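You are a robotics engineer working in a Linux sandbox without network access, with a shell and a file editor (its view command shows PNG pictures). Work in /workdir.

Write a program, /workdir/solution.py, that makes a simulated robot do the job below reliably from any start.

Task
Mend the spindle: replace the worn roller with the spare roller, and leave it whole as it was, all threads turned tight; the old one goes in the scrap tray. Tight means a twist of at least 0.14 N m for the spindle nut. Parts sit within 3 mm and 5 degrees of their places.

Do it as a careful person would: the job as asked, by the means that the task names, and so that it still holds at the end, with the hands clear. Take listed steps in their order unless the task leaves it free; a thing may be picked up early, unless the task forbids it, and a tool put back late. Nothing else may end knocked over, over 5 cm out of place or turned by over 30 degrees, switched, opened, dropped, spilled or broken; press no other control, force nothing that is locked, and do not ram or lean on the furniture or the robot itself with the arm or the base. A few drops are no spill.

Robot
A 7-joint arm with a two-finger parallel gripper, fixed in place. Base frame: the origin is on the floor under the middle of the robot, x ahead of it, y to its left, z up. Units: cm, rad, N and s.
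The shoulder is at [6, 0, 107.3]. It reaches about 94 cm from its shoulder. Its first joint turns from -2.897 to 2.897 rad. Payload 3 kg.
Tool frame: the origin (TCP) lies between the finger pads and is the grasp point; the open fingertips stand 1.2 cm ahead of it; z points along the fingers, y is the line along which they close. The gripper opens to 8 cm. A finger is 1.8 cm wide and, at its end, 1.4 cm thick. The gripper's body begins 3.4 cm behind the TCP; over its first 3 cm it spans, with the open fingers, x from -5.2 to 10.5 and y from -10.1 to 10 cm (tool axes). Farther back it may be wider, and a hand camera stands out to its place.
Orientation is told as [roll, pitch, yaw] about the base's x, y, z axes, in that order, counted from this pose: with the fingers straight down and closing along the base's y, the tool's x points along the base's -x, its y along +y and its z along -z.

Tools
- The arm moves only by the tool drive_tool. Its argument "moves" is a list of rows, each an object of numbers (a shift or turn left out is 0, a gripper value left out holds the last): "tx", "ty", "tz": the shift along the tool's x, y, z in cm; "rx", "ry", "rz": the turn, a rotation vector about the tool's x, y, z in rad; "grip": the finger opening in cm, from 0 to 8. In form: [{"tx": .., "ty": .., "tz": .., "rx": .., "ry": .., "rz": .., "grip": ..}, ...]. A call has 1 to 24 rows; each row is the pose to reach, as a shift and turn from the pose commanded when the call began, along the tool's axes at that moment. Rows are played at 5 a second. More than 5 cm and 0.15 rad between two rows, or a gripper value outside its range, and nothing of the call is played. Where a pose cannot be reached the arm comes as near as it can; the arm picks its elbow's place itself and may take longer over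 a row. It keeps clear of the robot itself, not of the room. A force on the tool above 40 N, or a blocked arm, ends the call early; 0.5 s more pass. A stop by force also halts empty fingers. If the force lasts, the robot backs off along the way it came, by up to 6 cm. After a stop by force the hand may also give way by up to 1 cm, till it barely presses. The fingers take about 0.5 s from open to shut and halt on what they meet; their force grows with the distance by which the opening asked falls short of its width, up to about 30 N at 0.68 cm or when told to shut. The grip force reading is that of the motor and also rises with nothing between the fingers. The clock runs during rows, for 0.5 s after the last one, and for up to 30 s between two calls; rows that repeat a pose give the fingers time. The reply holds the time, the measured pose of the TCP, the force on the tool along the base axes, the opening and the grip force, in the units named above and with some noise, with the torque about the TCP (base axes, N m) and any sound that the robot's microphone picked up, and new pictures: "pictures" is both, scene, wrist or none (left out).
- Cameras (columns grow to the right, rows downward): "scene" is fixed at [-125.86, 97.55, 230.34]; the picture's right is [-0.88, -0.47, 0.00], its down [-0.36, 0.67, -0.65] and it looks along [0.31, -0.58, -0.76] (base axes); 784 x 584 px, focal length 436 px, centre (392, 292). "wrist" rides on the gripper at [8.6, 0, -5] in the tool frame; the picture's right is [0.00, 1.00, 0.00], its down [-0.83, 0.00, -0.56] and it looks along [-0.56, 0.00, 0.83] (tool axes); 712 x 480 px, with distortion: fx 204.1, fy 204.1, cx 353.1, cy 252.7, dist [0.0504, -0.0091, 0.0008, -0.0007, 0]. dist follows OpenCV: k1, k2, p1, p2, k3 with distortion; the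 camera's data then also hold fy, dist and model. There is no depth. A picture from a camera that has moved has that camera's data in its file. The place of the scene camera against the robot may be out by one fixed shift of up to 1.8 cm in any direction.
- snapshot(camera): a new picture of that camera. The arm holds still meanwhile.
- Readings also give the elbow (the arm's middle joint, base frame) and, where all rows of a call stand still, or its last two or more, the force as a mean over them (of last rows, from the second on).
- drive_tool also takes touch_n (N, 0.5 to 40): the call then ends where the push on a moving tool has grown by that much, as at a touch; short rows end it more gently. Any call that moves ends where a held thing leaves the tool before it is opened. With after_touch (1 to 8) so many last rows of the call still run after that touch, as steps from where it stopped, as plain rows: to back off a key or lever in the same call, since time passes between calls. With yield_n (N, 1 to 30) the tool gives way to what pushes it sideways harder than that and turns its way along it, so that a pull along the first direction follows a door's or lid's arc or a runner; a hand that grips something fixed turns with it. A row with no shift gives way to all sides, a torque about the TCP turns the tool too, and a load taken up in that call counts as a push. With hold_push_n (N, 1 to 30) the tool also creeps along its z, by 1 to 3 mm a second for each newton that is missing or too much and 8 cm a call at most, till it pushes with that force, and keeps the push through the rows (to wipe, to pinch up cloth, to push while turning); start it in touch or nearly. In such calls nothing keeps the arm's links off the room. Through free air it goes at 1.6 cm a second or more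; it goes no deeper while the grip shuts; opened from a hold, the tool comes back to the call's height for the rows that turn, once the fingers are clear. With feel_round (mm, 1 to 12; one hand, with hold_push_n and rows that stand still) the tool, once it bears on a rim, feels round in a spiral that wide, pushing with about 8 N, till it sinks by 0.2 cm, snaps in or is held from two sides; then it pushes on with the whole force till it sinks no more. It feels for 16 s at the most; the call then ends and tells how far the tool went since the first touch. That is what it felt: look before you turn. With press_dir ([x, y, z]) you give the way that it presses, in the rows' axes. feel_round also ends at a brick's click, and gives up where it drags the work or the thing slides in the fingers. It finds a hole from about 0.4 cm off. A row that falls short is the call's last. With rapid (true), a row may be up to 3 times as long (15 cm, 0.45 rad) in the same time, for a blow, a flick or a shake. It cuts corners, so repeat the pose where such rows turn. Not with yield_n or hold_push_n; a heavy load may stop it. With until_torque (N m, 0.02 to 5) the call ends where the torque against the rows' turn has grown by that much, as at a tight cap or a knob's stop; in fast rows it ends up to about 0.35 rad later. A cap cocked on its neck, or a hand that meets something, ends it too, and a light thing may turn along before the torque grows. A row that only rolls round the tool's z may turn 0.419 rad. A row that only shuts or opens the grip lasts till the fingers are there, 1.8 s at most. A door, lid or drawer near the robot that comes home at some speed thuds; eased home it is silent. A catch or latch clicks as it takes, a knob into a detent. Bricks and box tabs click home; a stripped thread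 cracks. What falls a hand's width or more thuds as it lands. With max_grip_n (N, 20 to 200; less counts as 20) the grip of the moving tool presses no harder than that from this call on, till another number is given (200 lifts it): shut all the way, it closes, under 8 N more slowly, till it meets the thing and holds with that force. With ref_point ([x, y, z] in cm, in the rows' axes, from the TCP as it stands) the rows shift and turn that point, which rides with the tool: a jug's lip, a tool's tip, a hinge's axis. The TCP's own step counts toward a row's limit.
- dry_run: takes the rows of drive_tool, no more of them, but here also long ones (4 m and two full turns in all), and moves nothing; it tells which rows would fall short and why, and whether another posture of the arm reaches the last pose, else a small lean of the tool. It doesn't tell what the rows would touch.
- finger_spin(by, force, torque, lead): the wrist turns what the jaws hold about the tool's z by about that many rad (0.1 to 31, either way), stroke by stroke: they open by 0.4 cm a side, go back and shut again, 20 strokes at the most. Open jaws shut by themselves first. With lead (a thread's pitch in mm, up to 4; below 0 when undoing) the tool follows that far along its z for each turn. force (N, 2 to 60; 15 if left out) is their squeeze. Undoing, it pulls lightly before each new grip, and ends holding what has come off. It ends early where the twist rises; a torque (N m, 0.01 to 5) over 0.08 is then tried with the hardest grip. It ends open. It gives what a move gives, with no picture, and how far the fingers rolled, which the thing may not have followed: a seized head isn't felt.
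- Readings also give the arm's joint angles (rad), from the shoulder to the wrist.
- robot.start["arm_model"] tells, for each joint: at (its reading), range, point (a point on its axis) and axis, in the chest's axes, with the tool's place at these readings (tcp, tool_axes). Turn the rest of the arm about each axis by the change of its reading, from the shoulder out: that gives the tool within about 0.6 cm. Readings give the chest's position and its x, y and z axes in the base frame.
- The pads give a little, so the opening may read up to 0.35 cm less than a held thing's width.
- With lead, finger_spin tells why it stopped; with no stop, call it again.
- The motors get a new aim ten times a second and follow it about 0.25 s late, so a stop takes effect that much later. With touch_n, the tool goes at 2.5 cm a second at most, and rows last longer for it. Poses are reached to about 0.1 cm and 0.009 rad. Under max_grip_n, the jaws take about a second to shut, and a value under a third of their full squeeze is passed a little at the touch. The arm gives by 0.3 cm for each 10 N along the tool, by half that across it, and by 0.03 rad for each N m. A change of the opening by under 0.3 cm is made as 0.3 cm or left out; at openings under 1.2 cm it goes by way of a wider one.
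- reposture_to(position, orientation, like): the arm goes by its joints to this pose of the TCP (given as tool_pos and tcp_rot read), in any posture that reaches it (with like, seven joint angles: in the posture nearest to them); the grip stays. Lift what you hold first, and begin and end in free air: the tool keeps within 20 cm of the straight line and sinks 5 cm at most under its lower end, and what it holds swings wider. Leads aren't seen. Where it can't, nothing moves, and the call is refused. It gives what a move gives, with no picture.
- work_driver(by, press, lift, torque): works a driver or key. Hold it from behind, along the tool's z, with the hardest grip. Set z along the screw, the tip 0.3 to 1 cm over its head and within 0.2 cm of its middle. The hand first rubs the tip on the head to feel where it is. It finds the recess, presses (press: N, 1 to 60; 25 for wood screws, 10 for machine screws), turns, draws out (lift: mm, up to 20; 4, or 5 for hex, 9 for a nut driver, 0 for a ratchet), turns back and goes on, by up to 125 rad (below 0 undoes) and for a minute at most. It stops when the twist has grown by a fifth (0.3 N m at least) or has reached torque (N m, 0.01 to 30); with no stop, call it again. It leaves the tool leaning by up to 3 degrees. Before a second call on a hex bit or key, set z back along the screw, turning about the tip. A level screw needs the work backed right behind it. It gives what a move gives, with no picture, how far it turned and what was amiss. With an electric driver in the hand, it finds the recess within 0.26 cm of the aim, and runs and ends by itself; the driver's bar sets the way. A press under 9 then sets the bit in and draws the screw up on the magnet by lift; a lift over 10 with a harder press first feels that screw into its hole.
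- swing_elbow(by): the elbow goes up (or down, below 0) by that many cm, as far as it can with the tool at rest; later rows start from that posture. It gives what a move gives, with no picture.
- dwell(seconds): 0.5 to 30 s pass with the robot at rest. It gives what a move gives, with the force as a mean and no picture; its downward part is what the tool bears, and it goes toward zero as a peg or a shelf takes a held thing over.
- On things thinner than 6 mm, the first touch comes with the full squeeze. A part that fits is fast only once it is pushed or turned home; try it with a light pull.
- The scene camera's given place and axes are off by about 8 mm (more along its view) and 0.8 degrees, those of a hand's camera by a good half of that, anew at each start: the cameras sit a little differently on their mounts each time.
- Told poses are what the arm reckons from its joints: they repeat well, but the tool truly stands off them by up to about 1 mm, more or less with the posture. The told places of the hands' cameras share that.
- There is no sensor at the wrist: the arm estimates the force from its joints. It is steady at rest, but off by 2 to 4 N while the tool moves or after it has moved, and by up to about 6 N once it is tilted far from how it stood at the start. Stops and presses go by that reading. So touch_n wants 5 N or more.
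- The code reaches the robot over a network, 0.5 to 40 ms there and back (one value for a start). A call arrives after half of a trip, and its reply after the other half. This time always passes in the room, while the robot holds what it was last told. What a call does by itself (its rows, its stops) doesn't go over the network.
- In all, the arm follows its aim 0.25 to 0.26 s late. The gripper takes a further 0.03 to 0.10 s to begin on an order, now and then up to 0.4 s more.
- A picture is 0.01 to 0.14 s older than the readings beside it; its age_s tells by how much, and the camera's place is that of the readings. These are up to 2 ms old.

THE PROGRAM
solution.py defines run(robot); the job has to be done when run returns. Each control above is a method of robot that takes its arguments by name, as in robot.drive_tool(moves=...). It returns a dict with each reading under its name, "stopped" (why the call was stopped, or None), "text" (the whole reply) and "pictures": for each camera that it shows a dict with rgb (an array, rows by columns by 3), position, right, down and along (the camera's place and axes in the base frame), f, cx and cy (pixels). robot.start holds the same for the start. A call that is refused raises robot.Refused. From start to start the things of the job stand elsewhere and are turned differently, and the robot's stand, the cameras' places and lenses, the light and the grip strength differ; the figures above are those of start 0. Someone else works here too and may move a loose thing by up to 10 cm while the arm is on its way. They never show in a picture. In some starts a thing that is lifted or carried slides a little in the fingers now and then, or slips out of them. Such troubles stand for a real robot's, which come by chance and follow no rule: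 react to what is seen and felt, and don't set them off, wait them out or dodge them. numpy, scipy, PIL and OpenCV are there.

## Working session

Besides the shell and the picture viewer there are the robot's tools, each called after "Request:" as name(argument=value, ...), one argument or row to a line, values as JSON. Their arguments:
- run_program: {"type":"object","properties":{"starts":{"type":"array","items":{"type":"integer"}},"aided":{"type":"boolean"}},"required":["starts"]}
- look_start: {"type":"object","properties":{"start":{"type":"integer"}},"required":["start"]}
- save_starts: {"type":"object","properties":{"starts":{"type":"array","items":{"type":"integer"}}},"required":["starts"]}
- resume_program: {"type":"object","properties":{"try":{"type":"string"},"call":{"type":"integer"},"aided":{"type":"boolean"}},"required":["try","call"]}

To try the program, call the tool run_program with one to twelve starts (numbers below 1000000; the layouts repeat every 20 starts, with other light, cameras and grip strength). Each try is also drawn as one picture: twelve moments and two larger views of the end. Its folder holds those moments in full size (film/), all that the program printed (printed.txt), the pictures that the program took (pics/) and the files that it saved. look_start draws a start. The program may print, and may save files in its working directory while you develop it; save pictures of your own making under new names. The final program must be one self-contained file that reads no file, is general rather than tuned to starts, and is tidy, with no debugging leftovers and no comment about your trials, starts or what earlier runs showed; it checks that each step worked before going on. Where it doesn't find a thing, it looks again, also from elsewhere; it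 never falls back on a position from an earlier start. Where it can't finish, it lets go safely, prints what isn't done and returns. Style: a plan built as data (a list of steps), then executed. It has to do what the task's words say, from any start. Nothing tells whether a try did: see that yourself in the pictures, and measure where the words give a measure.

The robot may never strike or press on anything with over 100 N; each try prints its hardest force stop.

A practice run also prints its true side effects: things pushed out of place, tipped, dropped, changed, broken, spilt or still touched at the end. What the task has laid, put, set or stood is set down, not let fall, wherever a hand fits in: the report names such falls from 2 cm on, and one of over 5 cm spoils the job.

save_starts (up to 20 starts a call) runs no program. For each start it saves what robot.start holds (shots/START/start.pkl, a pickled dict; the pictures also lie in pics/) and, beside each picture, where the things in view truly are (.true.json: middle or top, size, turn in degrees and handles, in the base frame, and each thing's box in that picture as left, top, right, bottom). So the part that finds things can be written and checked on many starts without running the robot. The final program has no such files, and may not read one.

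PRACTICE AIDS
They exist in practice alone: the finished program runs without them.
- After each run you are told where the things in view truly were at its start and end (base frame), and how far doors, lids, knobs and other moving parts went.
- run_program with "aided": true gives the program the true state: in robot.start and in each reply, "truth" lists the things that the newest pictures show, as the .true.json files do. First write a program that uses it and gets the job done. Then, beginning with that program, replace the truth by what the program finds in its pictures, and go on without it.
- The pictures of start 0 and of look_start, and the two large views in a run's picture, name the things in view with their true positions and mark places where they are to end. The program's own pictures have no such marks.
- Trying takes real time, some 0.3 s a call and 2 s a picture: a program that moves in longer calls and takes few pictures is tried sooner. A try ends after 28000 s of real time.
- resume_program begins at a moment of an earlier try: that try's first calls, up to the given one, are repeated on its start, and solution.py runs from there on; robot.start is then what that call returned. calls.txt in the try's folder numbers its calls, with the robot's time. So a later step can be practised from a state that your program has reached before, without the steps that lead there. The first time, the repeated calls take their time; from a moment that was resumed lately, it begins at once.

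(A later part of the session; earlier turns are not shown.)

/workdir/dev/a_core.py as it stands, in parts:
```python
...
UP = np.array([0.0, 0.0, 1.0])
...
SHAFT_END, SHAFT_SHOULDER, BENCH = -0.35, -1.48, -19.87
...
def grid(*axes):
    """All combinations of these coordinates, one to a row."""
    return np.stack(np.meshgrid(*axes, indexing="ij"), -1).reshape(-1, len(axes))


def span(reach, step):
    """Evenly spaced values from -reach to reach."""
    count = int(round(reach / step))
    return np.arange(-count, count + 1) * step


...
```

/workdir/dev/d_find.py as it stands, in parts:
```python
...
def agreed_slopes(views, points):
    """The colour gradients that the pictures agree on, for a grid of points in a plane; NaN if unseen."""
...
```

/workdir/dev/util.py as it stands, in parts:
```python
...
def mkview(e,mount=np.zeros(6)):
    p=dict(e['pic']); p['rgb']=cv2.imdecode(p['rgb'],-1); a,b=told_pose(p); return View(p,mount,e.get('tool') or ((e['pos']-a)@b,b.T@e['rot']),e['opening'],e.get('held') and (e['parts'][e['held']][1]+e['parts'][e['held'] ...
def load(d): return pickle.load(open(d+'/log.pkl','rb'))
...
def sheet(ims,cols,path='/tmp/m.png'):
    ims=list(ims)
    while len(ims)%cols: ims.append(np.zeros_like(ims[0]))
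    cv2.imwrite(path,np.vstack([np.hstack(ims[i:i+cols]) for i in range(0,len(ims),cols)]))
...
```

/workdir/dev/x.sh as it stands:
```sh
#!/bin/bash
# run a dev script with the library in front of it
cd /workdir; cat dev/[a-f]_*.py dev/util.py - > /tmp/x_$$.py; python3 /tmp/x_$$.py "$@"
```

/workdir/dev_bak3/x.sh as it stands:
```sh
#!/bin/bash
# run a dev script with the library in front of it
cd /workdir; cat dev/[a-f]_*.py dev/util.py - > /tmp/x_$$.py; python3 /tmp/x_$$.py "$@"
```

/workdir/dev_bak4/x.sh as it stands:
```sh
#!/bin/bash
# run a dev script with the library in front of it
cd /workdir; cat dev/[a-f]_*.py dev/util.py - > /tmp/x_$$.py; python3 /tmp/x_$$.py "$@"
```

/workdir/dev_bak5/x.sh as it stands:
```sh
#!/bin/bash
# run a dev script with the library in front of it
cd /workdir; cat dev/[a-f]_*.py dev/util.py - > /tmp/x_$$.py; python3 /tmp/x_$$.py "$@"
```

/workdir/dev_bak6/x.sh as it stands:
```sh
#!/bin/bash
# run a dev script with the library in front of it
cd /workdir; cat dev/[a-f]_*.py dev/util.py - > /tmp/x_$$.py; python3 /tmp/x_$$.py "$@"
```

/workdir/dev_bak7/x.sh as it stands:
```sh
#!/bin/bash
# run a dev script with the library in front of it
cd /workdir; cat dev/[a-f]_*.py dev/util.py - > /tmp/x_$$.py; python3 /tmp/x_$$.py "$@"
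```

Request:
run_program(
  starts=[3002,3003,3007,3013,3015,3018],
  aided=true,
)

```text
start 3002: the program ran to its end; ended at 853 s after 325 calls; force stops 0; side effects: none; picture: runs/039_start3002/film.png
truly, at the start (base frame, cm): rubber roller middle [0.0, 70.2, 79.3], turned 0.0 degrees; spare roller middle [10.5, 75.7, 75.7], turned 52.0 degrees; rubber roller middle [0.0, 70.2, 88.5], turned 0.0 degrees; worn roller middle [0.0, 70.2, 83.9], turned 0.0 degrees; scrap tray top [-0.9, 59.4, 74.4], turned -162.0 degrees
truly, at the end (base frame, cm): rubber roller middle [0.0, 70.2, 79.3], turned 0.0 degrees; spare roller middle [10.5, 75.7, 75.7], turned 52.0 degrees; nylon spacer middle [-13.6, 58.0, 74.6], turned 13.0 degrees; rubber roller middle [-18.9, 66.5, 75.7], turned 114.0 degrees; steel collar middle [12.3, 62.0, 74.5], turned 5.0 degrees; bronze bush middle [-11.8, 74.8, 74.6], turned 1.0 degrees; spindle nut middle [12.7, 68.7, 74.7], turned 55.0 degrees; worn roller middle [0.0, 70.2, 83.9], turned 0.0 degrees; scrap tray top [-0.9, 59.4, 74.4], turned -162.0 degrees; scrap tray middle [-0.9, 59.4, 75.5], turned -162.0 degrees
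truly, parts that move: brown mailer left inner wall turns from 90 (shut) to 0 (open) degrees: 0 at the start, 0 to 0.2 on the way, 0.1 at the end; brown mailer left back ear turns from 90 (shut) to 0 (open) degrees: 0 at the start, 0 to 0 on the way, -0 at the end; brown mailer left wall top turns from 90 (shut) to 0 (open) degrees: 0 at the start, -0.2 to 0 on the way, -0.1 at the end; brown mailer left outer wall turns from 90 (shut) to 0 (open) degrees: -0 at the start, -0 to -0 on the way, -0 at the end; brown mailer left front ear turns from 90 (shut) to 0 (open) degrees: -0 at the start, -0 to -0 on the way, 0 at the end; brown mailer left lid wing turns from 90 (shut) to 0 (open) degrees: 0 at the start, 0 to 0 on the way, 0 at the end; brown mailer front wall turns from 90 (shut) to 0 (open) degrees: 0 at the start, 0 to 0.1 on the way, 0.1 at the end; brown mailer back wall turns from 90 (shut) to 0 (open) degrees: 0 at the start, -0.1 to 0 on the way, -0.1 at the end
The spindle is mended.

start 3003: the program ran to its end; ended at 851 s after 341 calls; force stops 0; side effects: none; picture: runs/039_start3003/film.png
truly, at the start (base frame, cm): rubber roller middle [63.8, 35.5, 79.3], turned -45.0 degrees; spare roller middle [54.4, 42.9, 75.7], turned -141.0 degrees; rubber roller middle [63.8, 35.5, 88.5], turned -45.0 degrees; steel collar middle [63.8, 35.5, 90.7], turned -45.0 degrees; bronze bush middle [63.8, 35.5, 91.8], turned -45.0 degrees; spindle nut middle [63.8, 35.5, 93.1], turned -45.0 degrees; worn roller middle [63.8, 35.5, 83.9], turned -45.0 degrees; scrap tray top [78.1, 26.9, 74.4], turned -145.0 degrees
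truly, at the end (base frame, cm): rubber roller middle [63.8, 35.5, 79.3], turned -45.0 degrees; spare roller middle [54.4, 42.9, 75.7], turned -141.0 degrees; nylon spacer middle [66.7, 16.0, 74.6], turned -36.0 degrees; rubber roller middle [49.9, 29.7, 75.7], turned -8.0 degrees; bronze bush middle [62.2, 50.6, 74.6], turned -28.0 degrees; spindle nut middle [59.4, 25.1, 74.7], turned 13.0 degrees; worn roller middle [63.8, 35.5, 83.9], turned -45.0 degrees; scrap tray top [78.1, 26.9, 74.4], turned -145.0 degrees; scrap tray middle [78.1, 26.9, 75.5], turned -145.0 degrees; jotter middle [80.8, 3.7, 74.8], turned -42.0 degrees; diary middle [89.1, 12.0, 74.8], turned -47.0 degrees; brown mailer left inner wall middle [92.6, 1.7, 74.1], turned to 0.0 degrees (shut 90.0, open 0.0); planner middle [97.4, 20.4, 74.8], turned -41.0 degrees
truly, parts that move: brown mailer left inner wall turns from 90 (shut) to 0 (open) degrees: 0 at the start, 0 to 0 on the way, 0 at the end; brown mailer left wall top turns from 90 (shut) to 0 (open) degrees: 0 at the start, 0 to 0 on the way, 0 at the end; brown mailer left outer wall turns from 90 (shut) to 0 (open) degrees: -0 at the start, -0 to -0 on the way, -0 at the end; brown mailer left front ear turns from 90 (shut) to 0 (open) degrees: -0 at the start, -0 to -0 on the way, -0 at the end; brown mailer left back ear turns from 90 (shut) to 0 (open) degrees: 0 at the start, 0 to 0 on the way, 0 at the end
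The spindle is mended.

start 3007: the program ran to its end; ended at 880 s after 345 calls; force stops 1, the hardest at 40 N; side effects: sp spacer1 is still touched; picture: runs/039_start3007/film.png
truly, at the start (base frame, cm): rubber roller middle [53.2, -60.2, 79.3], turned -135.0 degrees; spare roller middle [45.8, -55.4, 75.7], turned -160.0 degrees; rubber roller middle [53.2, -60.2, 88.5], turned -135.0 degrees; steel collar middle [53.2, -60.2, 90.7], turned -135.0 degrees; bronze bush middle [53.2, -60.2, 91.8], turned -135.0 degrees; spindle nut middle [53.2, -60.2, 93.1], turned -135.0 degrees; worn roller middle [53.2, -60.2, 83.9], turned -135.0 degrees; scrap tray top [63.8, -49.6, 74.4], turned -135.0 degrees
truly, at the end (base frame, cm): rubber roller middle [53.2, -60.2, 79.3], turned -135.0 degrees; spare roller middle [45.8, -55.4, 75.7], turned -160.0 degrees; nylon spacer middle [22.1, -72.9, 104.3], turned -160.0 degrees; rubber roller middle [53.1, -40.4, 75.7], turned 48.0 degrees; bronze bush middle [36.7, -58.8, 74.6], turned -135.0 degrees; spindle nut middle [42.6, -64.8, 74.7], turned -165.0 degrees; worn roller middle [53.2, -60.2, 83.9], turned -135.0 degrees; scrap tray top [63.8, -49.6, 74.4], turned -135.0 degrees; jotter middle [20.6, -77.5, 74.8], turned -133.0 degrees; diary middle [29.7, -85.6, 74.8], turned -137.0 degrees; brown mailer left inner wall middle [19.3, -89.1, 74.1], turned to 0.0 degrees (shut 90.0, open 0.0); brown mailer left wall top middle [16.9, -91.5, 74.1], turned to 0.0 degrees (shut 90.0, open 0.0); brown mailer left front ear middle [7.3, -88.4, 74.1], turned to -0.0 degrees (shut 90.0, open 0.0); brown mailer left outer wall middle [14.3, -94.1, 74.1], turned to -0.0 degrees (shut 90.0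, open 0.0); planner middle [38.0, -93.9, 74.8], turned -131.0 degrees; brown mailer left back ear middle [20.0, -101.1, 74.1], turned to 0.0 degrees (shut 90.0, open 0.0)
truly, parts that move: brown mailer left inner wall turns from 90 (shut) to 0 (open) degrees: 0 at the start, 0 to 0 on the way, 0 at the end; brown mailer left wall top turns from 90 (shut) to 0 (open) degrees: 0 at the start, 0 to 0 on the way, 0 at the end; brown mailer left outer wall turns from 90 (shut) to 0 (open) degrees: -0 at the start, -0 to -0 on the way, -0 at the end; brown mailer left front ear turns from 90 (shut) to 0 (open) degrees: -0 at the start, -0 to -0 on the way, -0 at the end; brown mailer left back ear turns from 90 (shut) to 0 (open) degrees: 0 at the start, 0 to 0 on the way, 0 at the end; brown mailer front wall turns from 90 (shut) to 0 (open) degrees: 0 at the start, 0 to 0 on the way, 0 at the end
The spindle is mended.

start 3013: the program ran to its end; ended at 1306 s after 519 calls; force stops 0; side effects: none; picture: runs/039_start3013/film.png
truly, at the start (base frame, cm): rubber roller middle [60.2, 50.0, 79.3], turned -90.0 degrees; spare roller middle [50.4, 36.0, 75.7], turned 131.0 degrees; rubber roller middle [60.2, 50.0, 88.5], turned -90.0 degrees; steel collar middle [60.2, 50.0, 90.7], turned -90.0 degrees; bronze bush middle [60.2, 50.0, 91.8], turned -90.0 degrees; spindle nut middle [60.2, 50.0, 93.1], turned -90.0 degrees; worn roller middle [60.2, 50.0, 83.9], turned -90.0 degrees; scrap tray top [60.2, 65.0, 74.4], turned -90.0 degrees
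truly, at the end (base frame, cm): rubber roller middle [60.2, 50.0, 79.3], turned -90.0 degrees; spare roller middle [50.4, 36.0, 75.7], turned 131.0 degrees; nylon spacer middle [48.4, 56.0, 74.6], turned -86.0 degrees; rubber roller middle [64.9, 39.4, 75.7], turned -102.0 degrees; steel collar middle [48.4, 48.4, 74.5], turned -103.0 degrees; bronze bush middle [68.1, 15.2, 74.6], turned -60.0 degrees; spindle nut middle [70.4, 19.8, 74.7], turned -140.0 degrees; worn roller middle [60.2, 50.0, 83.9], turned -90.0 degrees; scrap tray top [60.2, 65.0, 74.4], turned -90.0 degrees; scrap tray middle [60.2, 65.0, 75.5], turned -90.0 degrees; leaflet middle [82.6, 44.4, 87.3], turned -81.0 degrees
truly, parts that move: brown mailer left outer wall turns from 90 (shut) to 0 (open) degrees: -0 at the start, -0.2 to 0.2 on the way, -0 at the end; brown mailer left front ear turns from 90 (shut) to 0 (open) degrees: -0 at the start, -0 to 0.4 on the way, 0.4 at the end; brown mailer front wall turns from 90 (shut) to 0 (open) degrees: 0 at the start, 0 to 0 on the way, 0 at the end; brown mailer left inner wall turns from 90 (shut) to 0 (open) degrees: 0 at the start, 0 to 0.1 on the way, 0.1 at the end; brown mailer back wall turns from 90 (shut) to 0 (open) degrees: -0 at the start, -0 to 0.1 on the way, 0 at the end; brown mailer left wall top turns from 90 (shut) to 0 (open) degrees: 0 at the start, -0.1 to 0.5 on the way, 0.5 at the end; brown mailer left back ear turns from 90 (shut) to 0 (open) degrees: 0 at the start, 0 to 0.1 on the way, -0 at the end; brown mailer left lid wing turns from 90 (shut) to 0 (open) degrees: 0 at the start, 0 to 0.1 on the way, 0.1 at the end
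The spindle is mended.

start 3015: the program ran to its end; ended at 867 s after 340 calls; force stops 0; side effects: none; picture: runs/039_start3015/film.png
truly, at the start (base frame, cm): rubber roller middle [75.2, -5.0, 79.3], turned -90.0 degrees; spare roller middle [76.6, -27.7, 75.7], turned -154.0 degrees; rubber roller middle [75.2, -5.0, 88.5], turned -90.0 degrees; steel collar middle [75.2, -5.0, 90.7], turned -90.0 degrees; bronze bush middle [75.2, -5.0, 91.8], turned -90.0 degrees; spindle nut middle [75.2, -5.0, 93.1], turned -90.0 degrees; worn roller middle [75.2, -5.0, 83.9], turned -90.0 degrees; scrap tray top [75.2, 10.0, 74.4], turned -90.0 degrees
truly, at the end (base frame, cm): rubber roller middle [75.2, -5.0, 79.3], turned -90.0 degrees; spare roller middle [76.6, -27.7, 75.7], turned -154.0 degrees; nylon spacer middle [61.7, 11.6, 74.6], turned -78.0 degrees; rubber roller middle [61.5, 2.7, 75.7], turned 115.0 degrees; steel collar middle [63.2, -13.9, 74.5], turned -91.0 degrees; bronze bush middle [63.3, -6.4, 74.6], turned -62.0 degrees; spindle nut middle [70.8, -15.5, 74.7], turned -113.0 degrees; worn roller middle [75.2, -5.0, 83.9], turned -90.0 degrees; scrap tray top [75.2, 10.0, 74.4], turned -90.0 degrees; scrap tray middle [75.2, 10.0, 75.5], turned -90.0 degrees
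truly, parts that move: brown mailer left inner wall turns from 90 (shut) to 0 (open) degrees: 0 at the start, 0 to 0 on the way, 0 at the end; brown mailer left wall top turns from 90 (shut) to 0 (open) degrees: 0 at the start, 0 to 0 on the way, 0 at the end; brown mailer left outer wall turns from 90 (shut) to 0 (open) degrees: -0 at the start, -0 to -0 on the way, -0 at the end; brown mailer left front ear turns from 90 (shut) to 0 (open) degrees: -0 at the start, -0 to -0 on the way, -0 at the end
The spindle is mended.

start 3018: the program ran to its end; ended at 370 s after 132 calls; force stops 0; side effects: sp nut on the floor; picture: runs/039_start3018/film.png
truly, at the start (base frame, cm): rubber roller middle [25.0, 65.2, 79.3], turned 0.0 degrees; nylon spacer middle [25.0, 65.2, 81.6], turned 0.0 degrees; spare roller middle [34.7, 66.5, 75.7], turned 11.0 degrees; nylon spacer middle [25.0, 65.2, 86.2], turned 0.0 degrees; rubber roller middle [25.0, 65.2, 88.5], turned 0.0 degrees; steel collar middle [25.0, 65.2, 90.7], turned 0.0 degrees; bronze bush middle [25.0, 65.2, 91.8], turned 0.0 degrees; spindle nut middle [25.0, 65.2, 93.1], turned 0.0 degrees; worn roller middle [25.0, 65.2, 83.9], turned 0.0 degrees; scrap tray top [29.3, 53.3, 74.4], turned 79.0 degrees; scrap tray middle [29.3, 53.3, 75.5], turned 79.0 degrees
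truly, at the end (base frame, cm): rubber roller middle [25.0, 65.2, 79.3], turned 0.0 degrees; spare roller middle [34.7, 66.5, 75.7], turned 11.0 degrees; rubber roller middle [25.0, 65.2, 88.5], turned 0.0 degrees; spindle nut middle [68.4, 43.3, 0.7], turned -40.0 degrees; worn roller middle [25.0, 65.2, 83.9], turned 0.0 degrees; scrap tray top [29.3, 53.3, 74.4], turned 79.0 degrees; long punch pin middle [-57.1, 75.2, 77.1], turned 0.0 degrees; short punch pin middle [-53.5, 75.2, 76.9], turned 0.0 degrees; long punch pin middle [-60.7, 75.2, 77.1], turned 0.0 degrees; short punch pin middle [-49.9, 75.2, 76.9], turned 0.0 degrees; short punch pin middle [-64.3, 75.2, 76.9], turned 0.0 degrees; pin block middle [-62.5, 75.2, 75.5], turned 0.0 degrees; bar rest middle [-37.0, 72.7, 74.6], turned 0.0 degrees; pin carrier middle [-31.5, 72.7, 75.6], turned 90.0 degrees
truly, parts that move: brown mailer left inner wall turns from 90 (shut) to 0 (open) degrees: 0 at the start, 0 to 0 on the way, 0 at the end; brown mailer left front ear turns from 90 (shut) to 0 (open) degrees: -0 at the start, -0 to -0 on the way, -0 at the end; brown mailer left wall top turns from 90 (shut) to 0 (open) degrees: 0 at the start, 0 to 0 on the way, 0 at the end; brown mailer left outer wall turns from 90 (shut) to 0 (open) degrees: -0 at the start, -0 to -0 on the way, -0 at the end; brown mailer front wall turns from 90 (shut) to 0 (open) degrees: 0 at the start, 0 to 0 on the way, 0 at the end; brown mailer left back ear turns from 90 (shut) to 0 (open) degrees: 0 at the start, 0 to 0 on the way, 0 at the end
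Stopped: a pose is out of reach. Not done: take off the bush; take off the collar; take off the upper roller; take off the spacer; take the hand away
```

```bash
cd /workdir; for s in 3002 3003 3007 3013 3015 3018; do echo == $s; grep "FORCED\|novelty\|astray\|RESULT\|TROUBLE\|SLIP\|search\|EVENT drive" runs/039_start$s/notes.txt | cut -c1-135; done
```

```text
== 3002
c72 p17 t277 EVENT drive_tool stopped in row 8: the held thing left the tool; the commanded pose is now the measured one [15.12 68.58 9
c72 p17 t277 SLIP nut [15.12 68.58 96.79]
c82 p20 t287 search nut 0.709 [12.77 68.61 74.06] [0.00 0.00 1.00]
c82 p20 t287 RESULT nut bench [12.77 68.61 74.79] [('spindle nut', [12.7, 68.7, 74.7], 0)]
c91 p21 t336 FORCED bush [42.04 65.86 74.06]
c99 p24 t346 search bush 0.147 [3.98 56.25 75.36] [0.97 0.26 0.00]
c108 p28 t367 novelty 0.605 [41.20 65.57 75.06]
c116 p31 t378 astray bush [41.20 65.57 75.06] 3 0.545 [42.08 65.83 74.06] [0.00 0.00 1.00]
c137 p35 t425 RESULT bush bench [-11.60 74.82 74.66] [('bronze bush', [-11.8, 74.8, 74.6], 0)]
c152 p36 t454 FORCED collar [38.71 65.36 74.06]
c160 p39 t464 search collar 0.200 [13.69 66.33 75.31] [-0.26 0.97 0.00]
c169 p43 t486 novelty 0.272 [36.80 64.77 75.06]
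c177 p46 t497 astray collar [36.80 64.77 75.06] 3 0.762 [38.71 65.31 74.06] [0.00 0.00 1.00]
c191 p48 t526 EVENT drive_tool stopped in row 14: the held thing left the tool; the commanded pose is now the measured one [13.50 61.39
c191 p48 t526 SLIP collar [13.50 61.39 96.77]
c201 p51 t535 search collar 0.768 [12.32 61.94 74.06] [0.00 0.00 1.00]
c201 p51 t535 RESULT collar bench [12.32 61.94 74.56] [('steel collar', [12.3, 62.0, 74.5], 0)]
c211 p52 t588 FORCED upper roller [34.83 63.97 74.06]
c219 p55 t597 search upper roller 0.088 [-1.82 71.35 76.16] [-0.97 0.26 0.00]
c228 p59 t621 novelty 0.984 [33.60 65.57 75.06]
c236 p62 t631 astray upper roller [33.60 65.57 75.06] 3 0.313 [34.73 63.26 75.66] [0.00 1.00 0.00]
c244 p64 t661 TROUBLE upper roller something is in the way
c275 p71 t741 RESULT upper roller bench [-18.73 66.56 75.76] [('rubber roller', [-18.9, 66.5, 75.7], 180)]
c288 p72 t771 FORCED spacer [44.89 58.47 74.06]
c298 p75 t781 search spacer 0.506 [44.54 58.48 74.06] [0.00 0.00 1.00]
c319 p79 t850 RESULT spacer bench [-13.51 58.04 74.66] [('nylon spacer', [-13.6, 58.0, 74.6], 0)]
== 3003
c77 p17 t295 FORCED nut [34.94 61.67 73.99]
c87 p20 t305 search nut 0.198 [76.09 20.78 75.75] [0.87 0.50 0.00]
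c96 p24 t329 novelty 0.520 [34.02 60.00 74.99]
c102 p27 t338 astray nut [34.02 60.00 74.99] 3 0.661 [34.93 61.71 73.99] [0.00 0.00 1.00]
c122 p31 t387 RESULT nut bench [59.39 25.18 74.71] [('spindle nut', [59.4, 25.1, 74.7], 0)]
c132 p32 t411 FORCED bush [25.89 62.76 73.99]
c142 p35 t423 search bush 0.243 [76.64 20.41 75.29] [0.87 0.50 0.00]
c151 p39 t446 novelty 0.311 [24.82 61.60 74.99]
c157 p42 t455 astray bush [24.82 61.60 74.99] 3 0.631 [25.98 62.92 73.99] [0.00 0.00 1.00]
c175 p46 t502 RESULT bush bench [62.25 50.56 74.59] [('bronze bush', [62.2, 50.6, 74.6], 0)]
c188 p47 t529 FORCED collar [25.98 69.33 73.99]
c198 p50 t540 search collar 0.178 [60.42 22.98 75.24] [-0.50 0.87 0.00]
c207 p54 t564 novelty 0.239 [23.62 68.40 74.99]
c213 p57 t573 astray collar [23.62 68.40 74.99] 3 0.631 [23.92 69.42 73.99] [0.00 0.00 1.00]
c220 p59 t589 RESULT collar FAILED something is in the way
c234 p60 t621 FORCED upper roller [36.70 69.29 73.99]
c244 p63 t632 search upper roller 0.041 [40.58 20.17 75.59] [0.97 0.26 0.00]
c253 p67 t655 novelty 1.252 [39.22 68.80 74.99]
c259 p70 t664 astray upper roller [39.22 68.80 74.99] 3 0.516 [38.55 69.11 75.59] [1.00 0.00 0.00]
c281 p74 t722 RESULT upper roller bench [49.96 29.71 75.69] [('rubber roller', [49.9, 29.7, 75.7], 180)]
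c296 p75 t754 FORCED spacer [27.95 55.35 73.99]
c306 p78 t765 search spacer 0.167 [60.66 22.86 74.99] [-0.50 0.87 0.00]
c315 p82 t789 novelty 0.255 [27.22 54.00 74.99]
c321 p85 t799 astray spacer [27.22 54.00 74.99] 3 0.829 [28.14 55.43 73.99] [0.00 0.00 1.00]
c339 p89 t847 RESULT spacer bench [66.78 16.07 74.59] [('nylon spacer', [66.7, 16.0, 74.6], 0)]
== 3007
c81 p17 t295 FORCED nut [70.37 -34.62 74.00]
c89 p20 t303 search nut 0.159 [64.85 -43.99 75.76] [-0.87 0.50 0.00]
c98 p24 t328 novelty 0.676 [70.40 -34.78 75.00]
c104 p27 t337 astray nut [70.40 -34.78 75.00] 3 0.699 [70.44 -34.56 74.00] [0.00 0.00 1.00]
c124 p31 t383 RESULT nut bench [42.58 -64.79 74.72] [('spindle nut', [42.6, -64.8, 74.7], 0)]
c137 p32 t407 FORCED bush [71.41 -37.48 74.00]
c147 p35 t418 search bush 0.202 [65.18 -43.03 75.30] [-0.87 0.50 0.00]
c156 p39 t442 novelty 0.444 [70.80 -37.18 75.00]
c162 p42 t450 astray bush [70.80 -37.18 75.00] 3 0.688 [71.51 -37.52 74.00] [0.00 0.00 1.00]
c179 p46 t506 RESULT bush bench [36.61 -58.87 74.60] [('bronze bush', [36.7, -58.8, 74.6], 0)]
c190 p47 t530 FORCED collar [72.09 -34.23 74.00]
c200 p50 t541 search collar 0.242 [43.50 -64.24 75.25] [0.71 0.71 0.00]
c209 p54 t565 novelty 0.708 [72.40 -34.38 75.00]
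c215 p57 t574 astray collar [72.40 -34.38 75.00] 3 0.757 [72.26 -34.24 74.00] [0.00 0.00 1.00]
c232 p61 t632 RESULT collar bench [45.67 -46.89 74.50] [('steel collar', [45.7, -46.8, 74.5], 0)]
c245 p62 t660 FORCED upper roller [73.65 -32.95 74.00]
c255 p65 t671 search upper roller 0.091 [55.00 -58.60 76.10] [0.97 0.26 0.00]
c264 p69 t696 novelty 0.767 [71.60 -29.58 75.00]
c270 p72 t705 astray upper roller [71.60 -29.58 75.00] 3 0.428 [73.21 -31.25 75.60] [-0.50 0.87 0.00]
c292 p76 t782 RESULT upper roller bench [53.16 -40.44 75.70] [('rubber roller', [53.1, -40.4, 75.7], 0)]
c305 p77 t812 FORCED spacer [22.09 -72.70 74.00]
c313 p80 t821 search spacer 0.255 [50.16 -39.18 75.00] [1.00 0.00 0.00]
c322 p84 t844 novelty 0.206 [22.40 -71.58 75.00]
c330 p87 t857 astray spacer [22.40 -71.58 75.00] 3 0.639 [22.10 -72.84 74.00] [0.00 0.00 1.00]
c342 p89 t876 EVENT drive_tool stopped in row 1: the force on the tool passed its limit at 40 N (the readings are from after the stop);
c342 p89 t876 RESULT spacer FAILED the arm met something
== 3013
c76 p17 t331 FORCED nut [70.32 19.72 73.93]
c86 p20 t342 search nut 0.187 [64.83 69.08 75.69] [-0.97 0.26 0.00]
c95 p24 t366 novelty 0.495 [70.02 19.59 74.93]
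c103 p27 t378 astray nut [70.02 19.59 74.93] 3 0.569 [70.41 19.69 73.93] [0.00 0.00 1.00]
c110 p29 t398 RESULT nut FAILED something is in the way
c123 p30 t427 FORCED bush [66.41 15.66 73.93]
c131 p33 t436 search bush 0.144 [64.77 69.73 75.23] [-0.97 0.26 0.00]
c140 p37 t459 novelty 0.419 [67.62 14.79 74.93]
c148 p40 t470 astray bush [67.62 14.79 74.93] 3 0.499 [68.08 15.15 73.93] [0.00 0.00 1.00]
c155 p42 t501 RESULT bush FAILED something is in the way
c170 p43 t533 FORCED collar [64.79 -9.72 73.93]
c180 p46 t546 search collar 0.170 [62.68 46.70 75.68] [1.00 0.00 0.00]
c189 p50 t568 novelty 0.229 [64.02 -10.01 74.93]
c198 p53 t581 astray collar [64.02 -10.01 74.93] 3 0.661 [64.68 -9.72 73.93] [0.00 0.00 1.00]
c219 p57 t628 RESULT collar bench [48.41 48.26 74.43] [('steel collar', [48.4, 48.4, 74.5], 0)]
c231 p58 t656 FORCED upper roller [59.89 6.58 73.93]
c239 p61 t666 search upper roller 0.095 [61.43 68.96 75.93] [1.00 0.00 0.00]
c248 p65 t689 novelty 0.951 [59.62 6.39 74.93]
c256 p68 t701 astray upper roller [59.62 6.39 74.93] 3 0.646 [59.99 6.61 73.93] [0.00 0.00 1.00]
c273 p72 t743 RESULT upper roller bench [64.97 39.37 75.63] [('rubber roller', [64.9, 39.4, 75.7], 0)]
c283 p73 t772 FORCED spacer [62.94 1.04 73.93]
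c293 p76 t784 search spacer 0.280 [62.98 37.00 74.93] [0.71 0.71 0.00]
c302 p80 t806 novelty 0.182 [61.22 40.79 74.93]
c310 p83 t817 astray spacer [61.22 40.79 74.93] 3 0.258 [63.19 37.30 74.93] [0.71 0.71 0.00]
c316 p85 t847 TROUBLE spacer there is no room for the hand at the spacer
c324 p88 t859 search spacer 0.241 [48.04 46.16 74.93] [0.26 0.97 0.00]
c333 p92 t883 novelty 0.185 [61.22 40.79 74.93]
c341 p95 t893 astray spacer [61.22 40.79 74.93] 3 0.215 [63.28 39.76 74.93] [-0.97 0.26 0.00]
c347 p97 t922 TROUBLE spacer there is no room for the hand at the spacer
c356 p100 t935 search spacer 0.266 [47.86 46.30 74.93] [0.26 0.97 0.00]
c365 p104 t957 novelty 0.191 [67.22 35.99 74.93]
c373 p107 t969 astray spacer [67.22 35.99 74.93] 3 0.212 [66.68 39.81 74.93] [0.97 0.26 0.00]
c373 p107 t969 TROUBLE spacer there is no room for the hand at the spacer
c379 p110 t988 search spacer 0.261 [48.09 46.17 74.93] [0.26 0.97 0.00]
c388 p114 t1011 novelty 0.181 [67.22 35.99 74.93]
c396 p117 t1021 astray spacer [67.22 35.99 74.93] 3 0.190 [66.54 36.93 74.93] [-0.50 0.87 0.00]
c396 p117 t1021 novelty 0.177 [60.82 40.39 74.93]
c402 p120 t1028 astray spacer [60.82 40.39 74.93] 3 0.161 [62.66 35.74 74.93] [0.26 0.97 0.00]
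c402 p120 t1028 novelty 0.152 [62.02 36.39 74.93]
c408 p123 t1034 astray spacer [62.02 36.39 74.93] 3 0.189 [63.27 39.87 74.93] [-0.97 0.26 0.00]
c410 p124 t1040 search spacer 0.201 [47.60 46.32 74.93] [0.50 0.87 0.00]
c421 p126 t1087 TROUBLE spacer the fingers missed the spacer
c428 p129 t1096 search spacer 0.330 [47.34 46.26 74.93] [0.50 0.87 0.00]
c441 p131 t1142 TROUBLE spacer the fingers missed the spacer
c448 p134 t1151 search spacer 0.297 [46.83 46.71 74.93] [0.71 0.71 0.00]
c458 p136 t1195 TROUBLE spacer the fingers missed the spacer
c465 p139 t1204 search spacer 0.282 [46.81 46.52 74.93] [0.71 0.71 0.00]
c474 p143 t1227 novelty 0.189 [66.42 35.59 74.93]
c482 p146 t1239 astray spacer [66.42 35.59 74.93] 3 0.173 [66.93 37.20 74.93] [-0.50 0.87 0.00]
c482 p146 t1239 novelty 0.188 [60.82 39.99 74.93]
c488 p149 t1246 astray spacer [60.82 39.99 74.93] 3 0.162 [63.02 35.47 74.93] [0.26 0.97 0.00]
c488 p149 t1246 novelty 0.150 [62.02 -0.01 74.93]
c494 p152 t1254 astray spacer [62.02 -0.01 74.93] 3 0.654 [63.01 1.05 73.93] [0.00 0.00 1.00]
c517 p156 t1302 RESULT spacer bench [48.47 55.90 74.53] [('nylon spacer', [48.4, 56.0, 74.6], 0)]
== 3015
c78 p17 t296 FORCED nut [73.88 28.13 74.05]
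c88 p20 t306 search nut 0.191 [70.49 14.00 75.81] [0.97 0.26 0.00]
c97 p24 t330 novelty 0.452 [72.01 28.00 75.05]
c103 p27 t339 astray nut [72.01 28.00 75.05] 3 0.733 [73.84 28.15 74.05] [0.00 0.00 1.00]
c123 p31 t384 RESULT nut bench [70.90 -15.50 74.77] [('spindle nut', [70.8, -15.5, 74.7], 0)]
c134 p32 t407 FORCED bush [73.50 26.32 74.05]
c144 p35 t419 search bush 0.331 [70.33 15.01 75.35] [0.97 0.26 0.00]
c144 p35 t419 TROUBLE bush there is no room for the hand at the bush
c150 p38 t438 search bush 0.642 [73.51 26.24 74.05] [0.00 0.00 1.00]
c169 p43 t496 RESULT bush bench [63.42 -6.43 74.65] [('bronze bush', [63.3, -6.4, 74.6], 0)]
c184 p44 t523 FORCED collar [71.97 26.50 74.05]
c192 p47 t531 search collar 0.195 [68.42 -15.27 75.30] [1.00 0.00 0.00]
c201 p51 t554 novelty 0.312 [72.01 26.80 75.05]
c207 p54 t563 astray collar [72.01 26.80 75.05] 3 0.760 [72.10 26.53 74.05] [0.00 0.00 1.00]
c227 p58 t612 RESULT collar bench [63.31 -14.00 74.55] [('steel collar', [63.2, -13.9, 74.5], 0)]
c240 p59 t640 FORCED upper roller [69.43 38.88 74.05]
c250 p62 t651 search upper roller 0.095 [73.08 -10.21 76.15] [0.26 0.97 0.00]
c259 p66 t674 novelty 1.304 [68.41 42.00 75.05]
c265 p69 t684 astray upper roller [68.41 42.00 75.05] 3 0.348 [68.09 40.27 75.65] [-0.26 0.97 0.00]
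c282 p73 t732 RESULT upper roller bench [61.63 2.72 75.75] [('rubber roller', [61.5, 2.7, 75.7], 180)]
c296 p74 t764 FORCED spacer [71.37 35.41 74.05]
c304 p77 t772 search spacer 0.223 [59.41 0.49 75.05] [0.71 0.71 0.00]
c313 p81 t796 novelty 0.253 [70.01 34.40 75.05]
c319 p84 t805 astray spacer [70.01 34.40 75.05] 3 0.796 [71.53 35.33 74.05] [0.00 0.00 1.00]
c338 p88 t864 RESULT spacer bench [61.78 11.63 74.65] [('nylon spacer', [61.7, 11.6, 74.6], 0)]
== 3018
c85 p17 t302 FORCED nut [68.28 43.34 74.02]
c86 p17 t304 EVENT drive_tool None [68.31 43.39 79.97] ['heard: thud, thud, thud']
c95 p20 t313 search nut 0.200 [25.28 49.54 75.78] [-0.97 0.26 0.00]
c104 p24 t337 novelty 0.095 [22.79 63.59 75.02]
c112 p27 t347 astray nut [22.79 63.59 75.02] 3 0.020 [25.11 61.70 75.88] [0.00 1.00 0.00]
c112 p27 t347 novelty 0.088 [27.19 64.39 75.02]
c118 p30 t353 astray nut [27.19 64.39 75.02] 3 0.016 [25.02 61.73 75.88] [0.00 1.00 0.00]
c118 p30 t353 novelty 0.068 [-51.61 59.59 75.02]
c120 p30 t363 TROUBLE nut a pose is out of reach
c121 p30 t364 TROUBLE nut a pose is out of reach
c122 p30 t364 TROUBLE nut a pose is out of reach
c123 p30 t365 TROUBLE nut a pose is out of reach
c123 p30 t365 RESULT nut FAILED a pose is out of reach
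c125 p30 t366 TROUBLE bush a pose is out of reach
c126 p30 t367 TROUBLE bush a pose is out of reach
c127 p30 t368 TROUBLE bush a pose is out of reach
c128 p30 t369 TROUBLE bush a pose is out of reach
c128 p30 t369 RESULT bush FAILED a pose is out of reach
```

```bash
cd /workdir; sed -n 118,126p runs/039_start3018/calls.txt | cut -c1-260; echo; sed -n 336,346p runs/039_start3007/calls.txt | cut -c1-260; tail -12 runs/039_start3007/notes.txt | cut -c1-200; grep -n "c21[0-9]\|c220" runs/039_start3003/notes.txt | cut -c1-200;  grep -n "c24[0-4]" runs/039_start3002/notes.txt | cut -c1-200; dev/x.sh <<'EOF'
ims=[]
for s,i in ((3007,88),(3007,89),(3003,58),(3003,59),(3002,63),(3002,64),(3013,28),(3013,29),(3013,42)):
    log=load(f'runs/039_start{s}')['log']
    e=log[i]; im=cv2.resize(cv2.imdecode(e['pic']['rgb'],-1)[:,:,::-1].copy(),(534,360)); cv2.putText(im,f'{s} {i}',(4,16),0,0.6,(0,255,255),2); ims.append(im)
sheet(ims,3)
EOF
```

```text
118 352.8 s snapshot
119 360.1 s drive_tool
120 362.8 s drive_tool
121 363.5 s drive_tool
122 364.2 s drive_tool
123 365.0 s drive_tool
124 365.7 s drive_tool
125 366.4 s drive_tool
126 367.1 s drive_tool

336 870.8 s drive_tool
337 872.1 s drive_tool
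338 872.8 s drive_tool
339 873.5 s drive_tool
340 874.2 s drive_tool
341 875.0 s drive_tool
342 875.7 s drive_tool
343 877.9 s drive_tool
344 879.0 s drive_tool
345 879.8 s drive_tool
c292 p76 t782 RESULT upper roller bench [53.16 -40.44 75.70] [('rubber roller', [53.1, -40.4, 75.7], 0)]
c301 p77 t795 closed 2.000 1.780 39.400 [0.30 -1.20 1.80] [-0.74 0.83 -0.08 1.46 -1.00 0.80 -1.25]
c305 p77 t812 FORCED spacer [22.09 -72.70 74.00]
c313 p80 t821 search spacer 0.255 [50.16 -39.18 75.00] [1.00 0.00 0.00]
c322 p84 t844 novelty 0.206 [22.40 -71.58 75.00]
c330 p87 t857 astray spacer [22.40 -71.58 75.00] 3 0.639 [22.10 -72.84 74.00] [0.00 0.00 1.00]
c330 p87 t857 choose spacer 0.000 [22.26 -72.69 75.70] -1.052 0.785 [(0.7853981633974483, 2.0, np.True_)]
c332 p88 t860 choose spacer 0.000 [22.26 -72.69 75.70] -1.052 0.785 [(0.7853981633974483, 2.0, np.True_)]
c335 p89 t869 close spacer 0.716 [0.00 0.04 0.00] [0.00 0.00 1.00]
c335 p89 t869 choose spacer -2 [22.26 -72.65 75.70] -1.053 0.785 [(0.7853981633974483, 2.0, np.True_)]
c342 p89 t876 EVENT drive_tool stopped in row 1: the force on the tool passed its limit at 40 N (the readings are from after the stop); the commanded pose is now the measured one [22.30 -72.69 75.86] 
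c342 p89 t876 RESULT spacer FAILED the arm met something
51:c213 p57 t573 astray collar [23.62 68.40 74.99] 3 0.631 [23.92 69.42 73.99] [0.00 0.00 1.00]
52:c213 p57 t573 choose collar 0.000 [23.92 69.42 75.41] -1.050 0.000 [(0.0, 2.5, np.True_)]
53:c215 p58 t577 choose collar 0.000 [23.92 69.42 75.41] -1.050 0.000 [(0.0, 2.5, np.True_)]
54:c218 p59 t586 close collar 0.568 [-0.12 0.00 0.00] [0.00 0.00 1.00]
55:c218 p59 t586 choose collar -2 [23.80 69.42 75.41] -1.052 0.000 [(0.0, 2.5, np.True_)]
56:c220 p59 t589 RESULT collar FAILED something is in the way
68:c241 p64 t646 close upper roller 0.341 [-1.24 1.90 -0.01] [0.99 -0.13 0.09]
69:c241 p64 t646 choose upper roller 2.093 [35.23 64.92 75.94] -1.283 0.450 [(np.float64(0.87), 3.2, False)]
70:c244 p64 t661 TROUBLE upper roller something is in the way
71:c244 p64 t661 choose upper roller 3.668 [35.27 64.92 75.91] -4.424 0.785 [(np.float64(-0.45), 3.2, False)]
```

View /tmp/m.png

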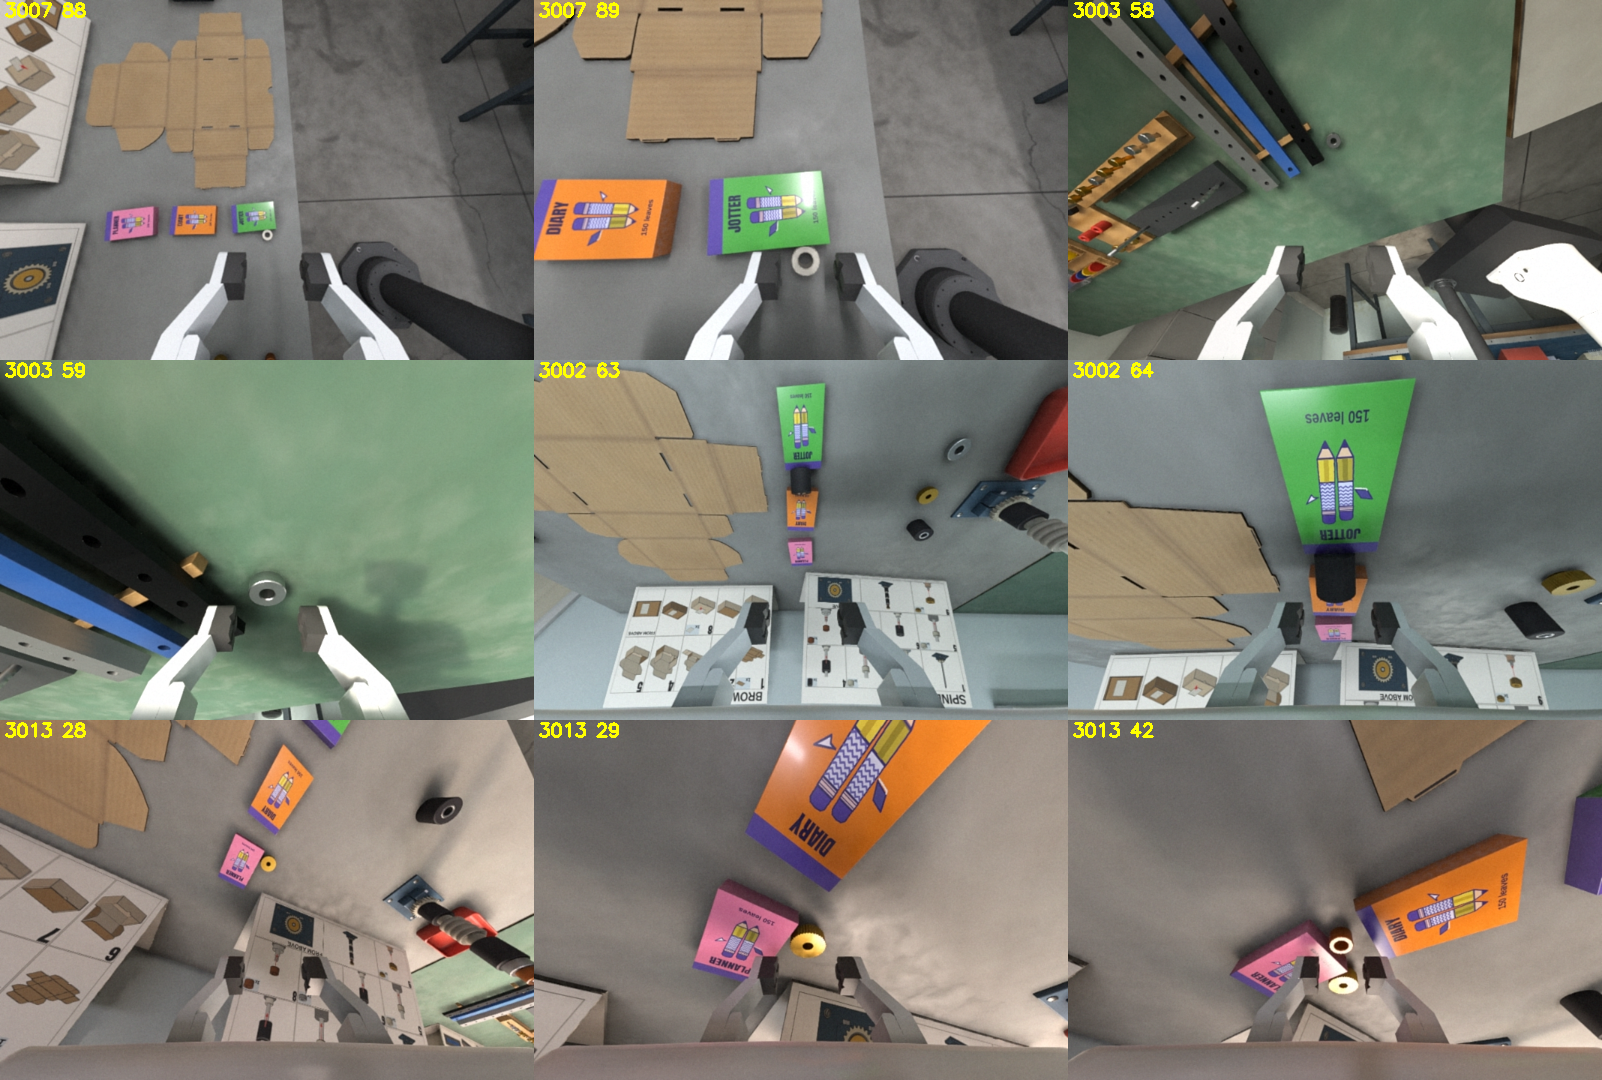

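```bash
cd /workdir; grep -n "def agreed_slopes" -A16 dev/d_find.py; dev/x.sh <<'EOF'
ims=[]
for s in (3007,3003,3013):
    log=load(f'runs/039_start{s}')['log']; e=log[-1]
    t=time.time()
    vs=[mkview(x,e['mount']) for x in log if x['parts'] is None and not 5<=log.index(x)<=8] if False else [mkview(x,e['mount']) for i,x in enumerate(log) if x['parts'] is None]
    base=e['top']+BENCH*UP
    off=grid(span(64,0.25),span(64,0.25),[0.0])
    sl=agreed_slopes(vs,(base+off).reshape(513,513,3))
    d=0.25*ndimage.distance_transform_edt(np.linalg.norm(sl,axis=(2,3))<0.045)
    print(len(vs),time.time()-t)
    ims.append(cv2.applyColorMap(np.clip(d*80,0,255).astype(np.uint8),cv2.COLORMAP_JET))
sheet(ims,3)
EOF
```

```text
76:def agreed_slopes(views, points):
77-    """The colour gradients that the pictures agree on, for a grid of points in a plane; NaN if unseen."""
78-    slopes = []
79-    for view in views:
80-        pixels = view.project(points)
81-        seen = view.inside(pixels) & ~view.hidden(points)
82-        image = np.where(seen[..., None], view.sample(view.log, pixels), np.nan)
83-        slopes.append(np.stack(np.gradient(ndimage.gaussian_filter(image, (1, 1, 0)), axis=(0, 1)), -1))
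84-    slopes = np.ma.masked_invalid(slopes)
85-    return np.where(slopes.count(axis=0) >= 3, np.ma.median(slopes, axis=0).filled(0), np.nan)
86-
87-
88-def find_leaning(views, centre, offsets, slopes, bearing):
89-    """The plane (a point, its normal) of the leaflet that leans behind the spindle.
90-
91-    Its foot is a straight edge on the bench, and the pictures agree on the print that rises from it.
92-    """
17 4.085034608840942
17 3.1723732948303223
17 3.419721841812134
```

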